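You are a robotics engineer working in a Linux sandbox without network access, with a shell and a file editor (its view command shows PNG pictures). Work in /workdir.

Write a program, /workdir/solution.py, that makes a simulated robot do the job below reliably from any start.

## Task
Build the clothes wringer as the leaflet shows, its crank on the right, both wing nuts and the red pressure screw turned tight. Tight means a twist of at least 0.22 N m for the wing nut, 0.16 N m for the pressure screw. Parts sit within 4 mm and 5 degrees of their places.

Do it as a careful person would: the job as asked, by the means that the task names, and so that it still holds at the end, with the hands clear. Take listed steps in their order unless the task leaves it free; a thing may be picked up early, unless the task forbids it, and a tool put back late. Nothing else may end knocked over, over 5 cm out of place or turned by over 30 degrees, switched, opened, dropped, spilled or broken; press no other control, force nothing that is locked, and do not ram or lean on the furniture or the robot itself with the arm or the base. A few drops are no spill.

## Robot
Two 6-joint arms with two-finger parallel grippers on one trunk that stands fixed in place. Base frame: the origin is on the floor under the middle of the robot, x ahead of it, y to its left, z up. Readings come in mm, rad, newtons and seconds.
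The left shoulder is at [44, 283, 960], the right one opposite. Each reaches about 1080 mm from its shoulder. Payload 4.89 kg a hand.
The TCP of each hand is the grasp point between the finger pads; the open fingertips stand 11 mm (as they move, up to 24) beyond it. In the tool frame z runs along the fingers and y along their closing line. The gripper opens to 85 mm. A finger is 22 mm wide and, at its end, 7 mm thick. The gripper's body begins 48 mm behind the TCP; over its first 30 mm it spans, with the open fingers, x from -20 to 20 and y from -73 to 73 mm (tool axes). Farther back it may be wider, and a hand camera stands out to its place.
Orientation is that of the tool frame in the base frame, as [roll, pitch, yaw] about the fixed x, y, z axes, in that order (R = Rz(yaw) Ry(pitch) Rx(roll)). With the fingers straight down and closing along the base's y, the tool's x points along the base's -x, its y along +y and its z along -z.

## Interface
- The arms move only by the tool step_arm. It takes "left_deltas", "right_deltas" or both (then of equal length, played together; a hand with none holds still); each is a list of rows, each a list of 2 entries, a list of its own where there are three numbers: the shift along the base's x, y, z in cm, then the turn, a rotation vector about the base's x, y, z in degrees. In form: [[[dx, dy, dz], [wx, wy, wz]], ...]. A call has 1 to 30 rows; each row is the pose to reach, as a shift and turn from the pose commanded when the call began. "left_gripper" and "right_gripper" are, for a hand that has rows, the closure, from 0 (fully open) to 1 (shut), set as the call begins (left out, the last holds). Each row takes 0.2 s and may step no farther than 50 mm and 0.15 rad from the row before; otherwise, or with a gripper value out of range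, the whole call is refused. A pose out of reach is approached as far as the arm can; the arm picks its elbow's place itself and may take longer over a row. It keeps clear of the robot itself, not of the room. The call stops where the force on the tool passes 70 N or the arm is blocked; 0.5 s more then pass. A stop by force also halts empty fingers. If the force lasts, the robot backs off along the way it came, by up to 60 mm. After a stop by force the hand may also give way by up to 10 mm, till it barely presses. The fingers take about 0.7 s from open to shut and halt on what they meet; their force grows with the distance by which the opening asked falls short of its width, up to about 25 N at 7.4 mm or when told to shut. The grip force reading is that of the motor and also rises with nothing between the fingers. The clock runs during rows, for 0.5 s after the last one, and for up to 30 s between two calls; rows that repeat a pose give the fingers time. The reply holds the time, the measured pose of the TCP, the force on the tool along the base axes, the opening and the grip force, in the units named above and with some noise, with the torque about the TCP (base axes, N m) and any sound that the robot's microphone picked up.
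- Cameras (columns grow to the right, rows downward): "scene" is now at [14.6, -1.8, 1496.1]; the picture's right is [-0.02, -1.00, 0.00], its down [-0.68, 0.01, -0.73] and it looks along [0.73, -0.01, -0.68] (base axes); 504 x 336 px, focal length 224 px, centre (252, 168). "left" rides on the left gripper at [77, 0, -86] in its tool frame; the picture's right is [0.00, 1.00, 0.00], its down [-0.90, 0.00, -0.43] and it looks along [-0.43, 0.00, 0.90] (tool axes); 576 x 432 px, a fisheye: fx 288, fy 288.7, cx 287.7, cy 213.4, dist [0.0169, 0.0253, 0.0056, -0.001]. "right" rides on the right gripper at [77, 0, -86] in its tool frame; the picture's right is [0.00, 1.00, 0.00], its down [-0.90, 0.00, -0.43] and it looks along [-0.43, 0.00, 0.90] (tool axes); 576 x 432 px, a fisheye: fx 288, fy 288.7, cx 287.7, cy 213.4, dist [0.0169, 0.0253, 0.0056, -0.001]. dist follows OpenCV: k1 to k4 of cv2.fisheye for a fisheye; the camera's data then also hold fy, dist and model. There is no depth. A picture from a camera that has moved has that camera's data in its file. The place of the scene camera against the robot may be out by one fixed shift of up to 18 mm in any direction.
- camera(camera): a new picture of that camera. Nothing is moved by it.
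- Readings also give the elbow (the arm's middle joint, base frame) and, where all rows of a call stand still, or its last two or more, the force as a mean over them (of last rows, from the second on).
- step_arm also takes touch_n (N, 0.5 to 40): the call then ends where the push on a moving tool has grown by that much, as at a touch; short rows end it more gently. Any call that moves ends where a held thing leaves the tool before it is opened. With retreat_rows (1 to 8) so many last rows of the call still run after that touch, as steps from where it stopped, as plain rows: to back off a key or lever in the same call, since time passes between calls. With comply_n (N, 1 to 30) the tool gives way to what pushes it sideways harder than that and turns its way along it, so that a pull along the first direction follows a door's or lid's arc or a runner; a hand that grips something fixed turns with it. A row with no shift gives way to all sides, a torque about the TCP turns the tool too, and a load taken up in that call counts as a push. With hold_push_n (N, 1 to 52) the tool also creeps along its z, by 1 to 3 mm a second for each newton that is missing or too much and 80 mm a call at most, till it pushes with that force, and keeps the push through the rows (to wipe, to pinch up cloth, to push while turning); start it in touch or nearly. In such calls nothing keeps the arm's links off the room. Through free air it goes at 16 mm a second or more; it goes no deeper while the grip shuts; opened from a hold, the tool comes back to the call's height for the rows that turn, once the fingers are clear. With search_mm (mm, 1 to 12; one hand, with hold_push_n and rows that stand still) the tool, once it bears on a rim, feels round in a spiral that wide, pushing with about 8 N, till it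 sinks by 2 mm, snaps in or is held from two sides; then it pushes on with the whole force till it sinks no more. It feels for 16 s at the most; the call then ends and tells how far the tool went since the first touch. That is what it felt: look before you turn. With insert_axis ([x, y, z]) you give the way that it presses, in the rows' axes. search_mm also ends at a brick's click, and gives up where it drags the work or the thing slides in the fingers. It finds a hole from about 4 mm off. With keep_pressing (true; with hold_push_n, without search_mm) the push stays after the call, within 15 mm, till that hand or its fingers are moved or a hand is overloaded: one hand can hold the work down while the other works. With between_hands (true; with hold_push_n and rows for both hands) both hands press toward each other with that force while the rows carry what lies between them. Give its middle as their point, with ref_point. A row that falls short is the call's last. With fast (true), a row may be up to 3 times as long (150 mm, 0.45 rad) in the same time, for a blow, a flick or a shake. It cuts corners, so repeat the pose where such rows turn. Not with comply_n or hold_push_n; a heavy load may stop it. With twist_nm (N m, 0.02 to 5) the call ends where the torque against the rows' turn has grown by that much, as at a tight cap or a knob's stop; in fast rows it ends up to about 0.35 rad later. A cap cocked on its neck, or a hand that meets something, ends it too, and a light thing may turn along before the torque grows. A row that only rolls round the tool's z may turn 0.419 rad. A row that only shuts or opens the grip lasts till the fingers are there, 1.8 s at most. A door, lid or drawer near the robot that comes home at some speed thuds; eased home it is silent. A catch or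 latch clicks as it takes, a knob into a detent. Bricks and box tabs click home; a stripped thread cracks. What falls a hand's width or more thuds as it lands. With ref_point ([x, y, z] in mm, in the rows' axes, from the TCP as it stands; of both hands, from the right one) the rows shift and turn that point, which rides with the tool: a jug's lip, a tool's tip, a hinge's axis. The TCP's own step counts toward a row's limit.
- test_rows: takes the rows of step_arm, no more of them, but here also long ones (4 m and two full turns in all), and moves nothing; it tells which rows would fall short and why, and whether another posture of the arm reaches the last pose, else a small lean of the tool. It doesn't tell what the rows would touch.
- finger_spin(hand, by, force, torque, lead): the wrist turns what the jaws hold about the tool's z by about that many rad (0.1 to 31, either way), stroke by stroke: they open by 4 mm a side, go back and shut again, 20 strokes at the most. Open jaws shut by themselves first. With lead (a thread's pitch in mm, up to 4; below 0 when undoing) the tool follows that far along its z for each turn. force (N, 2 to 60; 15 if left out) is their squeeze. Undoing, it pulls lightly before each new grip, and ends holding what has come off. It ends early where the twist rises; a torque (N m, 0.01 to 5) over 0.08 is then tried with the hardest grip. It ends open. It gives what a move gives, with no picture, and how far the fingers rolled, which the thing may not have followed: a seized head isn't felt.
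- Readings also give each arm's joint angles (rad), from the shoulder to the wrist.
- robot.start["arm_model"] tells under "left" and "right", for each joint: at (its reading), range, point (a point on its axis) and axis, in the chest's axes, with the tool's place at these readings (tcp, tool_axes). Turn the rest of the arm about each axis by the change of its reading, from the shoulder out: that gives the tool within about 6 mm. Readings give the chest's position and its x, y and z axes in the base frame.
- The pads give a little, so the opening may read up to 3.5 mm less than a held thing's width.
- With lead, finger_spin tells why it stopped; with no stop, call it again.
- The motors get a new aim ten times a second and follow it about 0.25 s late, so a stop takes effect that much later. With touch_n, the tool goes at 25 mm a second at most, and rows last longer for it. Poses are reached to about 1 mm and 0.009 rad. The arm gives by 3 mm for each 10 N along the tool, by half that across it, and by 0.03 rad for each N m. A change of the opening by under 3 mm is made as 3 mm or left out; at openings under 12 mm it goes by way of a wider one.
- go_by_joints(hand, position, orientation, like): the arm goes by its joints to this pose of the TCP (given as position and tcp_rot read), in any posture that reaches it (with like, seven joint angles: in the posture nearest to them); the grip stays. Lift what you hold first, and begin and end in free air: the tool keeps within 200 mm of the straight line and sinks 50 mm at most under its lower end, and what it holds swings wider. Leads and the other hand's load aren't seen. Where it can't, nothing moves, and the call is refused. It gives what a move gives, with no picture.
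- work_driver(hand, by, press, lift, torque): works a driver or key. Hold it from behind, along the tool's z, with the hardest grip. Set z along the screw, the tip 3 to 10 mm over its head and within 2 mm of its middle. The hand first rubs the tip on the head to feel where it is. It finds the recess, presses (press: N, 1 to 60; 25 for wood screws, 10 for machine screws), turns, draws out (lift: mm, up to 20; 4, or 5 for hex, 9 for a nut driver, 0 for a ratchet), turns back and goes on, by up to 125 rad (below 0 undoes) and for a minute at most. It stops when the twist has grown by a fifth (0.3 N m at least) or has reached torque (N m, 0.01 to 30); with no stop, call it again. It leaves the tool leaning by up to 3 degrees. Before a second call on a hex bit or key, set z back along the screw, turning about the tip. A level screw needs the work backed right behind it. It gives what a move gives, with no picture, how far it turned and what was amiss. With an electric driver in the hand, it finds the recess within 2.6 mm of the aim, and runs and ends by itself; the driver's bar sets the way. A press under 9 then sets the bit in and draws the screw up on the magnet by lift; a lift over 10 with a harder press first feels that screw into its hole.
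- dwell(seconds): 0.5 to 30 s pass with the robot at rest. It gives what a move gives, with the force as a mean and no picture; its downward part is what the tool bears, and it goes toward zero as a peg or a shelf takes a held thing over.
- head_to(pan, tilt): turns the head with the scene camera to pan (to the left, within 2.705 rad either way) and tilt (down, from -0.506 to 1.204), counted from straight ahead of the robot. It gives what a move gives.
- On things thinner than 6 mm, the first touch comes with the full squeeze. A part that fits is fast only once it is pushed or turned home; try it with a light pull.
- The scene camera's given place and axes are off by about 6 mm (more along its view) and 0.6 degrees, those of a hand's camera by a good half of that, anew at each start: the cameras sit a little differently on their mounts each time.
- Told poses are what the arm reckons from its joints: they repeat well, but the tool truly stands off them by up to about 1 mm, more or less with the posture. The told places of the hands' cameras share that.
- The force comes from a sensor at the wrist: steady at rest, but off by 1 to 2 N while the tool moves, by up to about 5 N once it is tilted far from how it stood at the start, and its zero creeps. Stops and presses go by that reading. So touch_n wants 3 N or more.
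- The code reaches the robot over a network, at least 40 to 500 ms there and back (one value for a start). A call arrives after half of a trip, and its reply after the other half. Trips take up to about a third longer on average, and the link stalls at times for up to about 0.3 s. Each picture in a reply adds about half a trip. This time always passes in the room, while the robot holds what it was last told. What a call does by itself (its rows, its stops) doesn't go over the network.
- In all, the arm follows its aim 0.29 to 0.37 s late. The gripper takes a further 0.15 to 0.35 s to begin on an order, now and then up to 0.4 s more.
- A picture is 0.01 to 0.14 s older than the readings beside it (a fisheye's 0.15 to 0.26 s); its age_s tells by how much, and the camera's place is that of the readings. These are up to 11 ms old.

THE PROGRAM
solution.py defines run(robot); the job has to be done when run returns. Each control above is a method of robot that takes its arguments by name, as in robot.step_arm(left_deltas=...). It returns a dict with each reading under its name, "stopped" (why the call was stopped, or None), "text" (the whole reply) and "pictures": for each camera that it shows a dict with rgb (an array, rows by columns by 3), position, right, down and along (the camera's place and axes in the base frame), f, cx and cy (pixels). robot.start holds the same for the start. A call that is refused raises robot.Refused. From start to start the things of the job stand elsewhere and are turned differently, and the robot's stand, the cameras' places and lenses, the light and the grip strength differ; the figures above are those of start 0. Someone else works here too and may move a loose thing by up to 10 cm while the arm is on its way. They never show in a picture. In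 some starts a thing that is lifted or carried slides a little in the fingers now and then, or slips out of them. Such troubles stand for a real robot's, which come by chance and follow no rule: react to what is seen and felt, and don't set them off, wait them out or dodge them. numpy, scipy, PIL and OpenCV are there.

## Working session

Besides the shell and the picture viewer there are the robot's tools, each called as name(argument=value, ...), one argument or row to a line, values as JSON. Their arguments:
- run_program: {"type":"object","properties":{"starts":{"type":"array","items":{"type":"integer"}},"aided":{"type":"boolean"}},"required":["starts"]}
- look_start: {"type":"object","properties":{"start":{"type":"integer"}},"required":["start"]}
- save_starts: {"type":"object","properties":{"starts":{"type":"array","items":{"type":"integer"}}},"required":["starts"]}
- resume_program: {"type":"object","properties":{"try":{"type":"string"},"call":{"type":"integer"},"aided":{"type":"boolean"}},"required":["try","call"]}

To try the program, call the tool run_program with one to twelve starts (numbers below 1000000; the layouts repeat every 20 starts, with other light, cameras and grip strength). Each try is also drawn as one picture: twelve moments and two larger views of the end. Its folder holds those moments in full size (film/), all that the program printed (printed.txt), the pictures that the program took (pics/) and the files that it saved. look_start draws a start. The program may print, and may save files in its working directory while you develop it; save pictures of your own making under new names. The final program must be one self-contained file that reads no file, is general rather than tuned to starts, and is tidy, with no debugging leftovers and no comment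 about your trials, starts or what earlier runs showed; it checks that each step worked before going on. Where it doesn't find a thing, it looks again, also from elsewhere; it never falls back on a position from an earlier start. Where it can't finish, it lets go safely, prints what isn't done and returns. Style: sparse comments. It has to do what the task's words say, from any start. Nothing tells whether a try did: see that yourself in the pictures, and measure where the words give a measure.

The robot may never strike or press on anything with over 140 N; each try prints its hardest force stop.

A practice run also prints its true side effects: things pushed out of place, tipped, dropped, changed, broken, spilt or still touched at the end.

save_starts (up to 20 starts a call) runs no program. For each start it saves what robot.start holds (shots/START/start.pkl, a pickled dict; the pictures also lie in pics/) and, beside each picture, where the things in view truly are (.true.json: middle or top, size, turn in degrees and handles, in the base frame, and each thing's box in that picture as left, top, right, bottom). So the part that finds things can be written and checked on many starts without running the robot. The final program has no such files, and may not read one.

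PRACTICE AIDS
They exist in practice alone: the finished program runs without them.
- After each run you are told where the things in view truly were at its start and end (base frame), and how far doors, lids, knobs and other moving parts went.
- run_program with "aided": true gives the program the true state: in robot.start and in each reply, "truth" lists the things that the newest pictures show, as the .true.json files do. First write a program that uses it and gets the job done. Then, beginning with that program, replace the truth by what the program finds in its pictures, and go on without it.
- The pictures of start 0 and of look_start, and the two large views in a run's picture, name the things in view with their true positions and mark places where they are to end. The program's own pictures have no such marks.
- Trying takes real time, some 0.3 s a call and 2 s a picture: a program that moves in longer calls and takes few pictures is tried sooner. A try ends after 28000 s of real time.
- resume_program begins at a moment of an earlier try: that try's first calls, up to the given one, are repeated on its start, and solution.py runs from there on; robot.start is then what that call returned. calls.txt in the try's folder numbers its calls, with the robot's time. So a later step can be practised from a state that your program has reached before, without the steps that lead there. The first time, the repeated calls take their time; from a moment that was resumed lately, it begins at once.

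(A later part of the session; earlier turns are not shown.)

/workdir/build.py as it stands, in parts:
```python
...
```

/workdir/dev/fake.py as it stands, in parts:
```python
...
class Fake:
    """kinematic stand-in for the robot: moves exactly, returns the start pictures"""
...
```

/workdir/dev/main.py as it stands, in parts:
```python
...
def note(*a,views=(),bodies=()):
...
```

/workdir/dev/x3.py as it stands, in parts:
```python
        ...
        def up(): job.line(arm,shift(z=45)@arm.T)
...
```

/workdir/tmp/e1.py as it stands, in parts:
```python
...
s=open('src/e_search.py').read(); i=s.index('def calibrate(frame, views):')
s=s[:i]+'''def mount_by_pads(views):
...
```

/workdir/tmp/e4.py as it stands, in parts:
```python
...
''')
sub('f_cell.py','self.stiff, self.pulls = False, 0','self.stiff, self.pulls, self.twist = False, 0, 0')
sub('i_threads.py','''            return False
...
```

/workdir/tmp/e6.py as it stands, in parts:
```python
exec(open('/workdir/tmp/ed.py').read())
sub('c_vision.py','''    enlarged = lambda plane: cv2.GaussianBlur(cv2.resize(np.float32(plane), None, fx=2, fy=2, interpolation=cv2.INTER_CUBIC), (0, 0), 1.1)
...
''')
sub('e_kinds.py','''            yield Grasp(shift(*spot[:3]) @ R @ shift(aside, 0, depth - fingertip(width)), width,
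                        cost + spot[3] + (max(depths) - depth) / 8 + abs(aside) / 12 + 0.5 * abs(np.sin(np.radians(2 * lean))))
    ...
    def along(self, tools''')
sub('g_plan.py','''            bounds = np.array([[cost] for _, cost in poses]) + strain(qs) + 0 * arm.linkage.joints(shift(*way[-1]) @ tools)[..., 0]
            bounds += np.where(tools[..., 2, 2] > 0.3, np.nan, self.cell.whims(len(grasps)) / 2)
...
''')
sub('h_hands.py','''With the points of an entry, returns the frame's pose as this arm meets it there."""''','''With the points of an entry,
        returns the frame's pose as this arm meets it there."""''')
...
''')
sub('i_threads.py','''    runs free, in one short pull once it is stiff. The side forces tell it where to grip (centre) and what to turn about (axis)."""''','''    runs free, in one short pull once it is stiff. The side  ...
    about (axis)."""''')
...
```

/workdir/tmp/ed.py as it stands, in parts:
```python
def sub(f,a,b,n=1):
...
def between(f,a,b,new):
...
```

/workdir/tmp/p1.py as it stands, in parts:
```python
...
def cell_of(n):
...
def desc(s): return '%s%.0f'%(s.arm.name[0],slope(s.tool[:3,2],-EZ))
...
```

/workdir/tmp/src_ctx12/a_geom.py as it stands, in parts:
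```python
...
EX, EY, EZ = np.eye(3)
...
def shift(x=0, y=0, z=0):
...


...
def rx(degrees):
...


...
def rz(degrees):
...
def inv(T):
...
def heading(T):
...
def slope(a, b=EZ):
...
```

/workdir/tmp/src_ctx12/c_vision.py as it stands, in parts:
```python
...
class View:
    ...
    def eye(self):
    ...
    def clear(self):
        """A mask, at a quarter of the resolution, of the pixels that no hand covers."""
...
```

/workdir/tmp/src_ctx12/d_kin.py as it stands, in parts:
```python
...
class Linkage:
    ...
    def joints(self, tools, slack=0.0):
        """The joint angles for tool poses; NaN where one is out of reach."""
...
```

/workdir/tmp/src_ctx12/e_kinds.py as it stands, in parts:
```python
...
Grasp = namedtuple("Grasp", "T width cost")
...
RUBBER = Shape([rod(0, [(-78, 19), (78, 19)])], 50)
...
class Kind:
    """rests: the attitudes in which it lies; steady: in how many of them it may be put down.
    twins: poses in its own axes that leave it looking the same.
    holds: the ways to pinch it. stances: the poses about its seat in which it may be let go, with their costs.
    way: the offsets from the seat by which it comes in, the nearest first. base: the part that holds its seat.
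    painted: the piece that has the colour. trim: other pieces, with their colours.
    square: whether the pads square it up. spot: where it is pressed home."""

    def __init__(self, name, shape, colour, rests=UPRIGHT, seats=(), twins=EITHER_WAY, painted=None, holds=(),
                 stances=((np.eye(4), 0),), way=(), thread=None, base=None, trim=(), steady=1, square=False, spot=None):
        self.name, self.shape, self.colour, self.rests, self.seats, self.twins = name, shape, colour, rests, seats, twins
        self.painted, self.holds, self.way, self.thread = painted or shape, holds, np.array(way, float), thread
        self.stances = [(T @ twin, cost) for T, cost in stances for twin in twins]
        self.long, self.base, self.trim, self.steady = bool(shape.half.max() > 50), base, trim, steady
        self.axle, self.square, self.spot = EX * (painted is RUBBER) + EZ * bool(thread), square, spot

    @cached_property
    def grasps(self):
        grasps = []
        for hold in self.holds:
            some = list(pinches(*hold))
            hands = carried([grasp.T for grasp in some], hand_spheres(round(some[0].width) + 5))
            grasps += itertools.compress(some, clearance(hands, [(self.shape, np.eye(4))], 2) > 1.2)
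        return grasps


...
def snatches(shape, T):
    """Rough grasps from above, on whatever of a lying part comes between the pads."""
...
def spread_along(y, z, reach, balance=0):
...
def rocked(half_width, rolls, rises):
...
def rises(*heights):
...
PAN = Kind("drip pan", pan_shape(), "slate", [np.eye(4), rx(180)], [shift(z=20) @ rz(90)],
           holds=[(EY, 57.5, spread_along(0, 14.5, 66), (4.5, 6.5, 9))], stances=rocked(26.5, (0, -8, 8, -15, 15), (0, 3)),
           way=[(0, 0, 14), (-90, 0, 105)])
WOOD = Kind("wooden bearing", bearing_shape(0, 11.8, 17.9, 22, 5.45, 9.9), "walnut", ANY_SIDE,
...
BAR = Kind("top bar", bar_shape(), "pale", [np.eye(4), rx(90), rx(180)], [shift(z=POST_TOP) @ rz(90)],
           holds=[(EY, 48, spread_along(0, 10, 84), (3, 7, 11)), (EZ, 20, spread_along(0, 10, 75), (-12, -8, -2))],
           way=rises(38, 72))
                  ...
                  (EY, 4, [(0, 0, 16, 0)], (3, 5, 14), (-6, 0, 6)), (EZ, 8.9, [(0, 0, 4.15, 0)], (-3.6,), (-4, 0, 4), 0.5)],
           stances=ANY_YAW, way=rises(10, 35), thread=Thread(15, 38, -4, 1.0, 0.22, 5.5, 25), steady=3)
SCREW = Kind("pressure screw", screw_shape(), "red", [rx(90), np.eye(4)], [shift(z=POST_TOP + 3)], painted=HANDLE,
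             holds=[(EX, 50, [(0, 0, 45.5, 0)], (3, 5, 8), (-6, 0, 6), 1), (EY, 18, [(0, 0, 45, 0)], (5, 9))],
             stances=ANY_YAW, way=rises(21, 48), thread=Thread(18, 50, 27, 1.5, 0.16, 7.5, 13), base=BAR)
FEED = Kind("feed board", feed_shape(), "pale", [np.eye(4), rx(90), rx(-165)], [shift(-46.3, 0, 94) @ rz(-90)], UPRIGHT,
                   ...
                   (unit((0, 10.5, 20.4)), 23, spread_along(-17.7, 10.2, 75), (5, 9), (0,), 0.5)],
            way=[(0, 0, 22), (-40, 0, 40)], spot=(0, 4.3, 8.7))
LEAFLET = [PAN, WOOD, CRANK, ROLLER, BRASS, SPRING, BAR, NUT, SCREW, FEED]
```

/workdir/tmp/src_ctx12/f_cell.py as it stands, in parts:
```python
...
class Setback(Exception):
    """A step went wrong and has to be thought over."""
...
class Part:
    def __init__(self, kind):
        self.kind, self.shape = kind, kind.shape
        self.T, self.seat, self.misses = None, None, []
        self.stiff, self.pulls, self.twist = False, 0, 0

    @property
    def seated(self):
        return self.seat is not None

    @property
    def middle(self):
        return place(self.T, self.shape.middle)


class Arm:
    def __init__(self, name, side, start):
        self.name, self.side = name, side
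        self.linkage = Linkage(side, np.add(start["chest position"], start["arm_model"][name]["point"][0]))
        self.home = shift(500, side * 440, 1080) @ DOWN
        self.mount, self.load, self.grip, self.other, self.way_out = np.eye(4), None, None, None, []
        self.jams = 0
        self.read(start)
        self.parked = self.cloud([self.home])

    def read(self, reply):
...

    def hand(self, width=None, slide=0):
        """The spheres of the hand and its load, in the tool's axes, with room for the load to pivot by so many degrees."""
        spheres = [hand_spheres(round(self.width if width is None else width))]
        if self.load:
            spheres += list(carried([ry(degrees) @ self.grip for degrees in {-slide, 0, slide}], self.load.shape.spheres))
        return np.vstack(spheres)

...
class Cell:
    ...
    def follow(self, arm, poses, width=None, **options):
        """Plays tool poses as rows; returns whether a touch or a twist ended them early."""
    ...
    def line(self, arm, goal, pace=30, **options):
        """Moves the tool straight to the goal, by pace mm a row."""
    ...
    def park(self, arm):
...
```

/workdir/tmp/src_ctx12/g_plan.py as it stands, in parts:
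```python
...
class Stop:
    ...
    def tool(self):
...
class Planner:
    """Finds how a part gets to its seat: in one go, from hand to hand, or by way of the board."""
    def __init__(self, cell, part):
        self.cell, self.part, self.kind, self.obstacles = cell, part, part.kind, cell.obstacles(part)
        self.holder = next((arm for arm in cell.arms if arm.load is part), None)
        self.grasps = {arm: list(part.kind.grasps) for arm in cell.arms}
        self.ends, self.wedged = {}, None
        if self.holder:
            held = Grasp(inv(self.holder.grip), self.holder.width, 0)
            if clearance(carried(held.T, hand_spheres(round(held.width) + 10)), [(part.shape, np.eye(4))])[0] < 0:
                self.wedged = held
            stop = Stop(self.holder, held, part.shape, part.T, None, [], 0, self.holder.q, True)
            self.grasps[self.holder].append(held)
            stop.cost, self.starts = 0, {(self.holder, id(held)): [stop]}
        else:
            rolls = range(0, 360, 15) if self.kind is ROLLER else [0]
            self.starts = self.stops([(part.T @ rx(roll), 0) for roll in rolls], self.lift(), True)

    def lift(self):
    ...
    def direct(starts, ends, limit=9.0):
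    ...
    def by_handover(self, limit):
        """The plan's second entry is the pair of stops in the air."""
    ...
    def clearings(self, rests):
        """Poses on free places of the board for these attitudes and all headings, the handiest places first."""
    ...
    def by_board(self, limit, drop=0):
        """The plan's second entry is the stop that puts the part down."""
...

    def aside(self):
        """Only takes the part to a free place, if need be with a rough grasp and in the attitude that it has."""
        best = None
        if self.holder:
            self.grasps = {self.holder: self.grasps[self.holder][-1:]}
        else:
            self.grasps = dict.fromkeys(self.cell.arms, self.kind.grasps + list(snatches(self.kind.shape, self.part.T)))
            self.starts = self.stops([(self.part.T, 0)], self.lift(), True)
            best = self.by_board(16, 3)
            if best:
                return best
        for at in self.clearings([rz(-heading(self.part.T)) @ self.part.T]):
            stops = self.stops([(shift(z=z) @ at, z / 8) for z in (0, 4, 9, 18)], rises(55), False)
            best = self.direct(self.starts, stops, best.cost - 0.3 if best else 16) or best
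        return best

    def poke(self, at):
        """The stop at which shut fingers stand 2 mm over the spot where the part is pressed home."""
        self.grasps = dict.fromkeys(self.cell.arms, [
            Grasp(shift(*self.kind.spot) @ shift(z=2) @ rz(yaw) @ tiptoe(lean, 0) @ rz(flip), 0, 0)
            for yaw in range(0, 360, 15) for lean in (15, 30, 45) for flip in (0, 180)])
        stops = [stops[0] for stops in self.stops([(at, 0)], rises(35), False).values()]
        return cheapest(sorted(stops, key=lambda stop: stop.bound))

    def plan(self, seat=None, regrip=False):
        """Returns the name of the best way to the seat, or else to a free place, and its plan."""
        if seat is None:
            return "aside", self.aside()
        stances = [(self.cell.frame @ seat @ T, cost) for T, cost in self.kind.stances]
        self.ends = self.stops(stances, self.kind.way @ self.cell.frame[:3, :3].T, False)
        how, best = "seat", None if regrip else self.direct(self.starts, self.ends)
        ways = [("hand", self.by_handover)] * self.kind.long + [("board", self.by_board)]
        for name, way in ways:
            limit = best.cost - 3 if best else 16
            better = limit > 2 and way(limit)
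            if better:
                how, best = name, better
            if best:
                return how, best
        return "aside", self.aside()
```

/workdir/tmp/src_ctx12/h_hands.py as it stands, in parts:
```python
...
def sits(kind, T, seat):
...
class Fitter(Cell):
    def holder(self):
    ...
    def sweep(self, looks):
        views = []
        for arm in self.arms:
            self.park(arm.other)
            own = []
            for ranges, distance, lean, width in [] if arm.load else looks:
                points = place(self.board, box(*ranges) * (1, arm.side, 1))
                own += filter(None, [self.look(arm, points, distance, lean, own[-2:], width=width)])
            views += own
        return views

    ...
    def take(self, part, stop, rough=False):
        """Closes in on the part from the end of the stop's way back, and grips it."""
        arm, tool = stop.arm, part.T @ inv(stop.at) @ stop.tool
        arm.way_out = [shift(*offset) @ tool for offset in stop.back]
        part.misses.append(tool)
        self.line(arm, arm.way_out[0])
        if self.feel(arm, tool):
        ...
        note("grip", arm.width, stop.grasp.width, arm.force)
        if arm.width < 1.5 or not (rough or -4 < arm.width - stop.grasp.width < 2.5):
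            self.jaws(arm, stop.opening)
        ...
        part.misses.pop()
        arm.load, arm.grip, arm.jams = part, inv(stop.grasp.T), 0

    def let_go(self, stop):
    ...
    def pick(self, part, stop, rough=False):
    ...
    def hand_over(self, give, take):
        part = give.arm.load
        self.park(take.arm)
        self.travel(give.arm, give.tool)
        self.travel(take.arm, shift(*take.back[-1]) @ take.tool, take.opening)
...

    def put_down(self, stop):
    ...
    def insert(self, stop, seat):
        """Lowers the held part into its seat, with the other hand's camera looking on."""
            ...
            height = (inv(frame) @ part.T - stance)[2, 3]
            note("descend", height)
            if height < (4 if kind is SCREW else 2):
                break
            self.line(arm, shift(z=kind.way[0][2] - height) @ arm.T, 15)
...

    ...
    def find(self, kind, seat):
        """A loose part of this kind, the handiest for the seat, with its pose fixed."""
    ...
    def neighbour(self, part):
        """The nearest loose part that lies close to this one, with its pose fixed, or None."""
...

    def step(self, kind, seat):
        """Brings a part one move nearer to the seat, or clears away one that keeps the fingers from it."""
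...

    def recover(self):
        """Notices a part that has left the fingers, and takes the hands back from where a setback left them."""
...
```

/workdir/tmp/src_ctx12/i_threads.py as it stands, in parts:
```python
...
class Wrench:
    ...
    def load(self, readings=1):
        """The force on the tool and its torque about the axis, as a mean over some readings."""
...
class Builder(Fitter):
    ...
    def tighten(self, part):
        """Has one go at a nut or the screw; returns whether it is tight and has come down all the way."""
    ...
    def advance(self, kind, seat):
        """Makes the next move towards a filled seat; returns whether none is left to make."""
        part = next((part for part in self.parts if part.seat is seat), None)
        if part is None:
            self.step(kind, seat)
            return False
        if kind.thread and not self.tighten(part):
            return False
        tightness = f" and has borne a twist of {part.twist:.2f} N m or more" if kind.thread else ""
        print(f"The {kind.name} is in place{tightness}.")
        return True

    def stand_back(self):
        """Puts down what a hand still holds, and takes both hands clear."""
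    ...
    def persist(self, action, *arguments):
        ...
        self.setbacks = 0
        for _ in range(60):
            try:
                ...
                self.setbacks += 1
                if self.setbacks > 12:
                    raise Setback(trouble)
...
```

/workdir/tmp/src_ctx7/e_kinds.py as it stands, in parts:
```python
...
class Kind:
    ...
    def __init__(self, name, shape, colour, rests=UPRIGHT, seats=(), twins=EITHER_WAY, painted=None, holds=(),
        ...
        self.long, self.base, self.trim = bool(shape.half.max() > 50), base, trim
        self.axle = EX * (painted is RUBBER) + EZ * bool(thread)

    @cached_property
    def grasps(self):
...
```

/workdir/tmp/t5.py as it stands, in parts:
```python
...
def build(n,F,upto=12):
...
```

View /workdir/tmp/a.png

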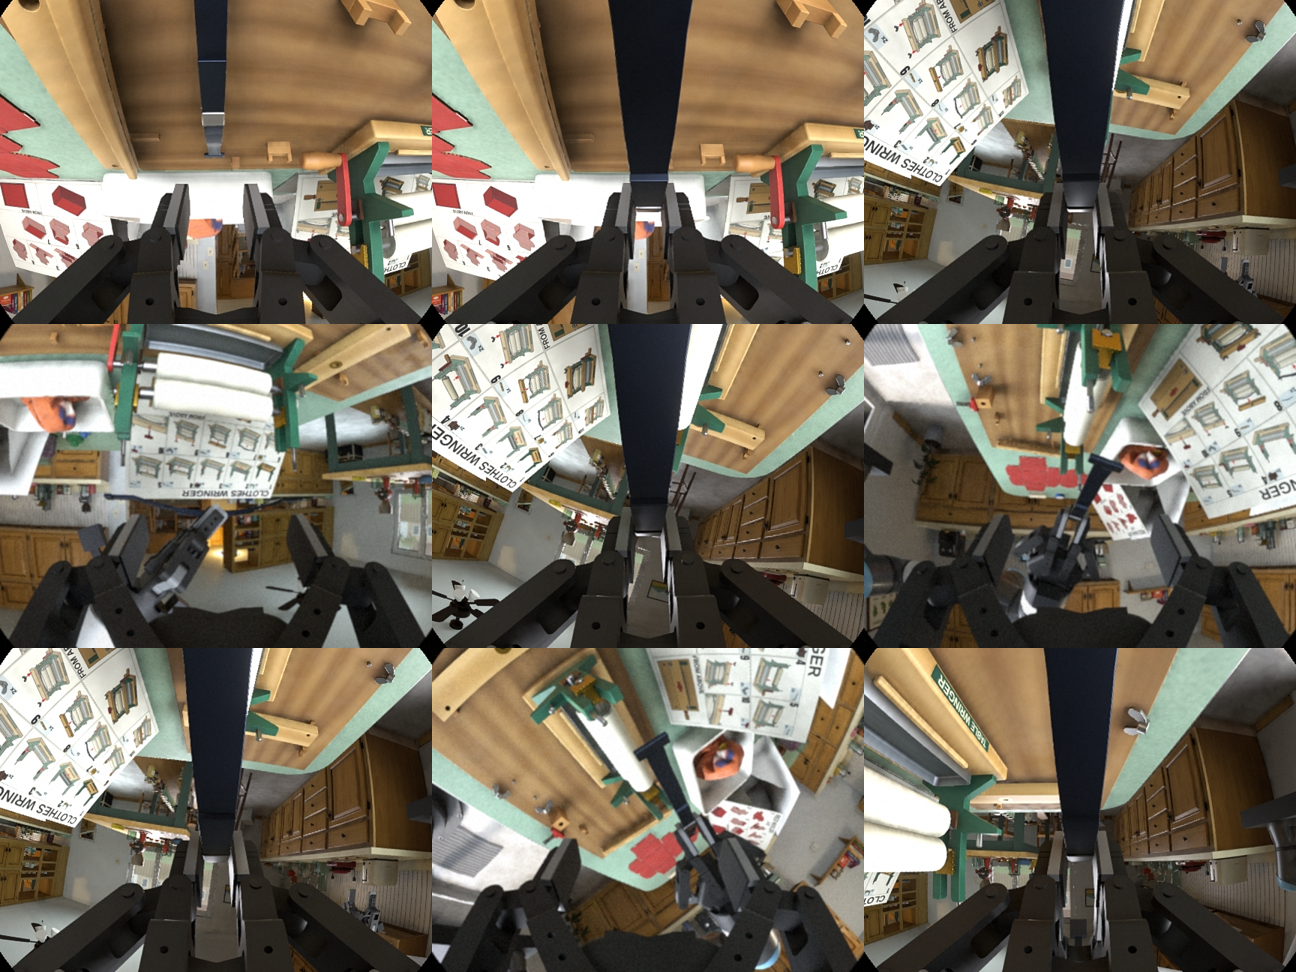

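```bash
cd /workdir && python3 - <<'E'
exec(open('tmp/ed.py').read())
# 1 leeway
sub('e_kinds.py','''    square: whether the pads square it up. spot: where it is pressed home."""''',
'''    square: whether the pads square it up. spot: where it is pressed home.
    leeway: how far above a stance it may be let go."""''')
sub('e_kinds.py','''                 stances=((np.eye(4), 0),), way=(), thread=None, base=None, trim=(), steady=1, square=False, spot=None):''',
'''                 stances=((np.eye(4), 0),), way=(), thread=None, base=None, trim=(), steady=1, square=False, spot=None,
                 leeway=3.5):''')
sub('e_kinds.py','''        self.axle, self.square, self.spot = EX * (painted is RUBBER) + EZ * bool(thread), square, spot
''','''        self.axle = EX * (painted is RUBBER) + EZ * bool(thread)
        self.square, self.spot, self.leeway = square, spot, leeway
''')
sub('e_kinds.py','''           holds=[(EY, 57.5, spread_along(0, 14.5, 66), (4.5, 6.5, 9))], stances=rocked(26.5, (0, -8, 8, -15, 15), (0, 3)),
           way=[(0, 0, 14), (-90, 0, 105)])''','''           holds=[(EY, 57.5, spread_along(0, 14.5, 66), (4.5, 6.5, 9))],
           stances=rocked(26.5, (0, -8, 8, -15, 15), (0, 3, 6)), way=[(0, 0, 14), (-90, 0, 105)], leeway=6.5)''')
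sub('e_kinds.py','0.22, 5.5, 25), steady=3)','0.22, 5.5, 25), steady=3, leeway=2.2)')
sub('e_kinds.py','0.16, 7.5, 13), base=BAR)','0.16, 7.5, 13), base=BAR, leeway=4)')
sub('e_kinds.py','spot=(0, 4.3, 8.7))','spot=(0, 4.3, 8.7), leeway=7)')
# 3 skew
sub('f_cell.py','''        self.jams = 0
        self.read(start)''','''        self.jams, self.girth = 0, 0
        self.read(start)''')
sub('f_cell.py','''    def hand(self, width=None, slide=0):''','''    @property
    def askew(self):
        """Whether a long part has rolled in the fingers, as the narrower opening tells."""
        return self.load.kind.long and self.width < self.girth - 2

    def hand(self, width=None, slide=0):''')
sub('h_hands.py','''        if arm.width < 1.5 or not (rough or -4 < arm.width - stop.grasp.width < 2.5):''',
'''        if arm.width < 1.5 or not (rough or (-2.5 if part.kind.long else -4) < arm.width - stop.grasp.width < 2.5):''')
sub('h_hands.py','''        arm.load, arm.grip, arm.jams = part, inv(stop.grasp.T), 0
''','''        arm.load, arm.grip, arm.jams, arm.girth = part, inv(stop.grasp.T), 0, min(arm.width, stop.grasp.width)
''')
sub('h_hands.py','''            note("descend", height)
            if height < (4 if kind is SCREW else 2):
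''','''            note("descend", height, arm.width - arm.girth)
            if arm.askew:
                raise Setback("the part has rolled in the fingers")
            if height < kind.leeway:
''')
sub('h_hands.py','''        part = give.arm.load
        self.park(take.arm)''','''        part = give.arm.load
        give.arm.jams += 1
        self.park(take.arm)''')
between('h_hands.py','''    def step(self, kind, seat):''','''    def recover(self):''','''    def carry_on(self, arm, seat=None):
        """Takes a held part one move nearer to the seat; to a free place if there is no seat or the grip is in doubt."""
        part, doubt = arm.load, arm.askew or arm.jams > 2
        how, plan = Planner(self, part).plan(None if doubt else seat, arm.jams > 1)
        note("plan", part.kind.name, how, plan and (plan.cost, plan.first.arm.name, slope(plan.first.tool[:3, 2], -EZ)), arm.jams, arm.width - arm.girth)
        if plan is None:
            arm.jams, arm.girth = 0, 0
            raise Setback(f"there is no way on with the {part.kind.name}")
        if how == "seat":
            self.insert(plan.then, seat)
        elif how == "hand":
            self.hand_over(*plan.then)
        else:
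            self.put_down(plan.then)

    def fetch(self, kind, seat):
        """Picks up a part for the seat, or clears away one that keeps the fingers from it."""
        part = self.find(kind, seat)
        if sits(kind, part.T, self.frame @ seat):
            part.seat = seat
            return
        how, plan = Planner(self, part).plan(seat)
        if plan is None:
            part = self.neighbour(part)
            how, plan = Planner(self, part).plan() if part else (how, plan)
        note("plan", part and part.kind.name, how, plan and (plan.cost, plan.first.arm.name, slope(plan.first.tool[:3, 2], -EZ)))
        if plan is None:
            raise Setback(f"there is no way to take the {kind.name}")
        self.pick(part, plan.first, how == "aside")
        if how == "aside":
            self.put_down(plan.then)

''')
sub('i_threads.py','''        part = next((part for part in self.parts if part.seat is seat), None)
        if part is None:
            self.step(kind, seat)
            return False
        if kind.thread and not self.tighten(part):
            return False
        tightness = f" and has borne a twist of {part.twist:.2f} N m or more" if kind.thread else ""
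        print(f"The {kind.name} is in place{tightness}.")
        return True
''','''        arm, part = self.holder(), next((part for part in self.parts if part.seat is seat), None)
        if arm:
            self.carry_on(arm, seat if arm.load.kind is kind else None)
        elif part is None:
            self.fetch(kind, seat)
        elif not kind.thread or self.tighten(part):
            tightness = f" and has borne a twist of {part.twist:.2f} N m or more" if kind.thread else ""
            print(f"The {kind.name} is in place{tightness}.")
            return True
        return False
''')
between('i_threads.py','''        for arm in self.arms:
            if arm.load:
                plan = Planner(self, arm.load).aside()''','''        for arm in self.arms:
            self.park(arm)
        return True''','''        if self.holder():
            self.carry_on(self.holder())
            return False
''')
sub('i_threads.py','for _ in range(60):','for _ in range(90):')
sub('i_threads.py','self.setbacks > 12','self.setbacks > 18')
between('g_plan.py','''    def aside(self):''','''    def poke(self, at):''','''    def to_clearing(self, attitude):
        best = None
        for at in self.clearings([attitude]):
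            stops = self.stops([(shift(z=z) @ at, z / 8) for z in (0, 4, 9, 18)], rises(55), False)
            best = self.direct(self.starts, stops, best.cost - 0.3 if best else 16) or best
        return best

    def aside(self):
        """Only takes a lying part to a free place, if need be with a rough grasp and in the attitude that it has."""
        self.grasps = dict.fromkeys(self.cell.arms, self.kind.grasps + list(snatches(self.kind.shape, self.part.T)))
        self.starts = self.stops([(self.part.T, 0)], self.lift(), True)
        return "aside", self.by_board(16, 3) or self.to_clearing(rz(-heading(self.part.T)) @ self.part.T)

    def unload(self):
        """Frees the hand: the part goes to a free place, as steadily as it can lie, or else to the other hand."""
        rests = [rest @ twin for rest in self.kind.rests for twin in self.kind.twins]
        rolls = [rx(roll) for roll in range(0, 360, 30)] * self.kind.long
        self.grasps = {self.holder: self.grasps[self.holder][-1:]}
        plan = next(filter(None, map(self.to_clearing, rests + rolls)), None)
        if plan is None and self.kind.long:
            places, self.grasps = [(at, 0) for at in self.clearings(rests[:1])], {self.holder.other: self.kind.grasps}
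            self.ends = self.stops(places, rises(55), False) if places else {}
            plan = self.by_handover(16)
            if plan:
                return "hand", plan
            self.grasps = {self.holder: [self.held]}
        return "board", plan or self.to_clearing(rz(-heading(self.part.T)) @ self.part.T)

''')
sub('g_plan.py','''        self.grasps = {self.holder: self.grasps[self.holder][-1:]}
        plan = next''','''        self.grasps = {self.holder: [self.held]}
        plan = next''')
sub('g_plan.py','''            held = Grasp(inv(self.holder.grip), self.holder.width, 0)
''','''            held = self.held = Grasp(inv(self.holder.grip), self.holder.width, 0)
''')
sub('g_plan.py','''        self.ends, self.wedged = {}, None
''','''        self.ends, self.held, self.wedged = {}, None, None
''')
sub('g_plan.py','''        if seat is None:
            return "aside", self.aside()
''','''        otherwise = self.unload if self.holder else self.aside
        if seat is None:
            return otherwise()
''')
sub('g_plan.py','''                return how, best
        return "aside", self.aside()''','''                return how, best
        return otherwise()''')
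E
grep -n "\.step(\|aside()" dev/*.py tmp/t5.py tmp/exp1.py src/*.py | head; cat dev/main.py | head -120; cat mk.sh; cat tmp/t5.py
```

```text
tmp/t5.py:37:            try: c.step(p.kind,p.kind.seats[0])


import pickle,time,traceback,base64
STATE=None
STOP_AT=99
TRUTH={};LAST={};NOW=[None];LOG=[];SHOTS=[];CALLS=[0,0.0]
def fmt(x):
    if isinstance(x,(float,np.floating)): return '%.2f'%x
    if isinstance(x,np.ndarray) and x.shape==(6,): x=x*[1,1,1,57.3,57.3,57.3]
    if isinstance(x,(np.ndarray,tuple,list)): return '('+' '.join('%.1f'%v if isinstance(v,(float,np.floating)) else str(v) for v in x)+')'
    return str(x)
SHAPES={id(k.shape):k.name for k in LEAFLET+[STAND]}
def note(*a,views=(),bodies=()):
    line='%d %.0fs '%tuple(CALLS)+' '.join(map(fmt,a))
    if views:
        line+=' #%d'%len(SHOTS)
        SHOTS.append(dict(views=[{k:(cv2.imencode('.jpg',x,[1,93])[1] if k=='rgb' else [(None,T) for _,T in x] if k=='blockers' else x) for k,x in vars(v).items() if k not in('tensor','flow','clear','colours')} for v in views],bodies=[(SHAPES[id(b.shape)],b.T) for b in bodies]))
    if a[0] in('setback','stock','wings'): line+=' T'+' '.join('%d:(%.0f %.0f %.0f)/%s'%(k[0],*place(inv(NOW[1].board),k[1]),v) for n,d in TRUTH.items() if NOW[0] and NOW[0].split()[-1] in n and (NOW[0][:4] in n or 'bearing' not in n) for k,v in d.items())
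    LOG.append(line)
    open('log.txt','w').write('\n'.join(LOG)+'\n')
def rel(t):
    F=LAST['wringer frame'][1]; d=place(rz(-F['yaw']-90),np.subtract(t['centre'],F['centre'])); return '(%.0f %.0f %.0f)/%.0f/%s'%(d[0],d[1],t['centre'][2],(t['yaw']-F['yaw']+90)%180-90,t['tilt'])
def snapshot(job,k):
    if k>3 and 'crank roller' in LAST: note('crank',LAST['crank roller'][0],rel(LAST['crank roller'][1]),'plain',rel(LAST['plain roller'][1]) if k>4 else '')
    return dict(k=k,call=CALLS[0],time=CALLS[1],frame=job.frame,board=job.board,mounts=[a.mount for a in job.arms],parts=[(p.kind.name,p.T,None if p.seat is None else [s is p.seat for s in p.kind.seats].index(True)+1) for p in job.parts])
class Counted:
    def __init__(s,robot): s.r=robot; s.start=robot.start; s.Refused=robot.Refused
    def __getattr__(s,name):
        def call(**k):
            CALLS[0]+=1; r=getattr(s.r,name)(**k); CALLS[1]=float(r.get('time',CALLS[1])); s.last=r
            if r.get('stopped') and 'as much as' not in r['stopped'] or 'sound' in r['text'].lower() or 'heard' in r['text'].lower(): note('  reply',name,r.get('stopped'),[l for l in r['text'].split('\n') if 'sound' in l.lower() or 'heard' in l.lower()])
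            for t in r.get('truth') or []: LAST[t['name']]=(CALLS[0],t)
            for t in r.get('truth') or []: TRUTH.setdefault(t['name'],{}); TRUTH[t['name']]={k:v for k,v in TRUTH[t['name']].items() if k[0]==CALLS[0]}; TRUTH[t['name']][CALLS[0],tuple(t['centre'])]=t.get('yaw')
            return r
        return call
def run(robot):
    job=Builder(Counted(robot)); states=[]; steps=[(kind,seat) for kind in LEAFLET for seat in kind.seats]; k=0
    try:
        if STATE:
            S=min(pickle.loads(base64.b64decode(STATE)),key=lambda S:abs(S['time']-robot.start['time'])); job.S=S; KN={x.name:x for x in LEAFLET}; job.frame,job.board,k=S['frame'],S['board'],S['k']; CALLS[0]=S['call']
            for a,m in zip(job.arms,S['mounts']): a.mount=m
            for name,T,seated in S['parts']:
                p=Part(KN[name]); p.T=T; p.seat=min(p.kind.seats,key=lambda s:misfit(p.kind,T,job.frame@s)[0]) if seated else None; job.parts.append(p)
        else: job.persist(job.survey)
        while True:
            states.append(snapshot(job,k))
            if k>=min(len(steps),STOP_AT): break
            note('=== step',k,steps[k][0].name); NOW[:]=steps[k][0].name,job; job.persist(job.advance,*steps[k]); k+=1
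        if 'experiment' in globals(): experiment(job)
    except Exception as e:
        note('FAILED',traceback.format_exc()[-700:] if not isinstance(e,Setback) else str(e)); print(LOG[-1][-300:])
    try: job.persist(job.stand_back)
    except Exception: note('FAILED back',traceback.format_exc()[-500:])
    if LAST:
        with suppress(Exception): print('END',*[t['name'][:4]+rel(t) for t in job.robot.camera(camera='scene')['truth'] if t['name'].split()[-1] in ' '.join(x.name for x in LEAFLET).split() and 'parts' not in t['name']])
    print('reached step',k,'time',CALLS[1],'setbacks',sum('setback' in l for l in LOG))
    pickle.dump(states,open('states.pkl','wb')); pickle.dump(SHOTS,open('shots.pkl','wb'))
python3 /workdir/build.py "$@"
from p1 import *
import solution as S, os
os.chdir('/workdir/tmp')
def build(n,F,upto=12):
    c0=cell_of(n); c=S.Builder(S.Counted(F(n,S))); c.frame,c.board=c0.frame,c0.board; S.NOW[:]='wing nut',c
    for kind in S.LEAFLET:
        for k,seat in enumerate(kind.seats):
            p=S.Part(kind); c.parts.append(p)
            if len(c.parts)<=upto: p.T=c.frame@seat; p.seat=seat
            else: p.T=[q.T for q in c0.parts if q.kind.name==kind.name][k]
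    return c
if __name__=='__main__':
  class F(fake.Fake):
    turned=0
    def step_arm(s,**a):
        y={h:s.r[h+'_tcp_rot'] for h in('left','right')}; r=fake.Fake.step_arm(s,**a)
        for h in('left','right'):
            r[h+'_gripper_width']=max(r[h+'_gripper_width'],15); shut=r[h+'_gripper_width']<16
            if shut: s.turned-=np.degrees((Rotation.from_euler('xyz',r[h+'_tcp_rot'])*Rotation.from_euler('xyz',y[h]).inv()).as_rotvec()[2])
            r[h+'_wrist_torque']=[0,0,shut*min(0.03+max(0,s.turned-2160)*0.011,0.9)]
            if shut and 'twist_nm' in a and s.turned>2175: r['stopped']='asked'
        return r
  for n in range(20):
    c=build(n,F); out=[]
    for k in (9,10,11):
        try: w=S.Wrench(c,c.parts[k]); out.append('%s%.0f/%d'%(w.arm.name[0],slope(w.hold[:3,2],-EZ),w.length))
        except S.Setback: out.append('NONE')
    print(n,*out,end=' | ')
  print()
  for n,k in ((11,3),(5,8),(11,9)):
    c=build(n,F,k); S.LOG.clear(); p=c.parts[k]; c.refind_frame=lambda:0
    for a in c.arms: c.park(a)
    how,pl=S.Planner(c,p).plan(p.kind.seats[0]); arm=pl.first.arm; c.travel(arm,S.shift(z=55)@pl.first.tool); arm.load,arm.grip=p,S.inv(pl.first.grasp.T); c.follow(arm,[arm.T],pl.first.grasp.width)
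    c.measure(arm,[c.view(arm)]); arm.grip=S.inv(pl.first.grasp.T); p.T=arm.T@arm.grip; c.measure=lambda *a:c.frame
    for _ in range(2):
        if arm.load:
            try: c.step(p.kind,p.kind.seats[0])
            except S.Setback as e: print('SB',e)
    print(*[l[:90] for l in S.LOG[-4:]],sep='\n')
  c=build(11,F,11); S.LOG.clear()
  for a in c.arms: c.park(a)
  t=time.time()
  try: c.find(S.SCREW,S.SCREW.seats[0])
  except S.Setback as e: print('SB',e)
  print(time.time()-t,*[l[:90] for l in S.LOG[-3:]],sep='\n')
```

```bash
cd /workdir && export OMP_NUM_THREADS=1 OPENBLAS_NUM_THREADS=1 && ./mk.sh && sed -i 's/try: c.step(p.kind,p.kind.seats\[0\])/try: c.advance(p.kind,p.kind.seats[0])/' tmp/t5.py && cat dev/ds.py | head -20 && cat > tmp/u1.py <<'E'
from p1 import *
for n in [int(a) for a in sys.argv[1:]]:
    c=cell_of(n); line=[]
    for kind in LEAFLET:
        ps=sorted([p for p in c.parts if p.kind is kind],key=lambda p:-p.middle[1])
        for p,seat in zip(ps,kind.seats):
            how,pl=Planner(c,p).plan(seat)
            if pl:
                st=pl.then[1] if how=='hand' else pl.first; arm=st.arm
                arm.load,arm.grip,arm.T,arm.width=p,inv(st.grasp.T),arm.home,st.grasp.width; arm.q=arm.linkage.joints(arm.home); p.T=arm.T@arm.grip
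                t=time.time(); how2,pl2=Planner(c,p).plan(); t=time.time()-t
                att='' if not pl2 or how2=='hand' else '/%.0f,%.0f'%(slope(pl2.then.at[:3,2]),slope(pl2.then.at[:3,0]))
                line.append(kind.name[:2]+':'+how[0]+desc(st)+'>'+(how2[0]+'%.1f'%pl2.cost+att if pl2 else 'NONE')+(' %ds'%t if t>4 else ''))
                arm.load=None
            p.T=c.frame@seat
    print(n,' | '.join(line),flush=True)
E
(timeout 550 python3 tmp/u1.py 5 4 0 > tmp/u1a.txt 2>&1 &) ; timeout 550 python3 tmp/u1.py 11 7 13 > tmp/u1b.txt 2>&1; sleep 5; cat tmp/u1a.txt tmp/u1b.txt
```

```text
import sys,pickle,glob; sys.path[:0]=['/workdir/tmp','/workdir/dev','/workdir']
from k import *
np.set_printoptions(precision=2,suppress=True,linewidth=170)
def data(n):
    f=sorted(glob.glob(f'/workdir/runs/01[12]_start{n}/data.pkl'))[-1]
    D=pickle.load(open(f,'rb'))
    for d in D: d['picture']['rgb']=cv2.imdecode(d['picture']['rgb'],1)
    return D
def view_of(d,M=None):
    v=View(d['picture'],d['name'],np.eye(4) if M is None else M[d['name']],[d['hands'][k][::-1] for k in sorted(d['hands'],key=lambda k:k!=d['name'])])
    v.d=d
    return v
def truth_of(D,name):
    out=[]
    for d in D:
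        for t in d['truth']:
            if t['name']==name and t not in out: out.append(t)
    return out
def frame_truth(D):
    t=truth_of(D,'wringer frame')[0]; return shift(*t['centre'][:2],749)@rz(t['yaw']+90)
5 dr:hr15>h3.0 | wo:sr44>b0.7/0,90 | wo:sr45>b0.2/0,90 | cr:sr9>b2.6/0,90 | pl:sr47>b0.7/0,90 | br:sr43>b0.2/0,90 | br:sr29>b0.2/0,90 | le:sr30>b0.2/0,90 | to:hr33>b0.2/90,90 | wi:sr24>b0.6/115,90 | wi:sr29>b0.3/0,90 | pr:sr18>b0.3/90,90 | fe:hl63>b2.7/0,90
4 dr:hr15>h3.0 | wo:sl46>b0.7/0,90 | wo:sr44>b0.8/0,90 | cr:sr9>h4.6 | pl:sl17>b0.2/0,90 | br:sl30>b0.2/0,90 | br:sr15>b0.2/0,90 | le:sr45>b0.2/0,90 | to:hr61>b0.4/90,90 | wi:bl20>b0.4/115,90 | wi:sr27>b0.8/115,90 | pr:sr18>b0.3/90,90 | fe:sr45>b2.7/0,90
0 dr:sl19>b0.7/30,90 | wo:sl29>b0.3/0,90 | wo:sl44>b0.8/0,90 | cr:sr9>b0.3/30,90 | pl:sl7>b0.1/0,90 | br:sr53>b0.4/0,90 | br:sr30>b0.4/0,90 | le:sr15>b0.1/0,90 | to:sl15>b0.6/0,90 | wi:sr25>b0.6/115,90 | wi:sr27>b0.6/115,90 | pr:sr2>b0.6/90,90 | fe:hl63>b2.6/0,90
11 dr:sl15>b0.2/0,90 | wo:sl44>b0.7/0,90 | wo:sr30>b0.2/0,90 | cr:sr8>h4.6 | pl:sl5>b0.2/0,90 | br:sl29>b0.2/0,90 | br:sr30>b0.2/0,90 | le:sr45>b0.2/0,90 | to:sl45>b1.4/0,90 | wi:sl25>b0.5/115,90 | wi:sl40>b0.4/115,90 | pr:sl0>b0.4/90,90 | fe:hl63>b2.8/0,90
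7 dr:sl17>b0.2/0,90 | wo:sl44>b0.7/0,90 | wo:sl60>b0.3/0,90 | cr:sr10>h5.5 | pl:sl2>b0.2/0,90 | br:sl30>b0.2/0,90 | br:br1>b0.2/0,90 | le:sl30>b0.4/0,90 | to:sl45>b1.4/0,90 | wi:sl25>b0.6/115,90 | wi:sl85>b0.4/115,90 | pr:ar0>b0.5/90,90 | fe:hl63>b2.8/0,90
13 dr:sl15>b0.2/0,90 | wo:sr44>b0.7/0,90 | wo:sl45>b0.7/0,90 | cr:sr9>h5.6 | pl:sl15>b0.2/0,90 | br:sl29>b0.2/0,90 | br:sr16>b0.2/0,90 | le:sr45>b0.2/0,90 | to:sr45>b1.0/0,90 | wi:sl28>b0.5/115,90 | wi:br27>b0.4/115,90 | pr:br60>b0.4/90,90 | fe:hl63>b2.8/0,90
```

```bash
cd /workdir && export OMP_NUM_THREADS=1 OPENBLAS_NUM_THREADS=1 && cat > tmp/u2.py <<'E'
from t5 import *
class F(fake.Fake):
    def step_arm(s,**a):
        r=fake.Fake.step_arm(s,**a)
        for h in('left','right'): r[h+'_gripper_width']=max(r[h+'_gripper_width'],s.w)
        return r
for n,k,mode in ((5,0,'back'),(4,12,'askew'),(11,3,'seat')):
    c=build(n,F,k); S.LOG.clear(); p=c.parts[k]; c.refind_frame=lambda:0; c.robot.r.w=15
    for a in c.arms: c.park(a)
    how,pl=S.Planner(c,p).plan(p.kind.seats[0]); st=pl.then[1] if how=='hand' else pl.first; arm=st.arm; c.robot.r.w=st.grasp.width
    arm.load,arm.grip=p,S.inv(st.grasp.T); c.follow(arm,[arm.T],st.grasp.width); arm.girth=arm.width+3*(mode=='askew')
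    c.measure=lambda *a:c.frame
    for _ in range(3):
        if c.holder():
            try: c.stand_back() if mode=='back' else c.advance(p.kind,p.kind.seats[0])
            except S.Setback as e: print('SB',e)
    print(mode,c.holder(),*[l[:110] for l in S.LOG[-6:]],sep='\n')
E
timeout 500 python3 tmp/u2.py
```

```text
back
None
3 0s plan drip pan hand (3.0 right 0.0) 0 0.00
10 0s grip 57.50 57.50 (0.0 0.0 0.0)
15 0s plan drip pan board (0.4 left 52.1) 0 0.00
askew
None
22 0s plan feed board board (2.7 right 0.0) 0 -3.00
seat
None
34 0s frame 0.06 1417.40 (-0.0 0.2 -0.1 -0.0 0.0 -0.2)
46 0s   leg (0.0 0.0 67.5) (0.0 0.0 0.0)
47 0s   leg (0.0 0.0 32.5) (0.0 0.0 0.0)
48 0s   leg (0.0 0.0 0.0) (0.0 0.0 0.0)
48 0s descend -1.50 0.00
53 0s confirm 0.07 331.77 (2.4 1.5) (2.2 -0.5 -0.6 -0.2 -1.1 1.5) #0
```

```bash
cd /workdir && ./mk.sh
python3 -c "import ast;ast.parse(open('solution.py').read())"; wc -l solution.py
```

```text
2379 solution.py
```

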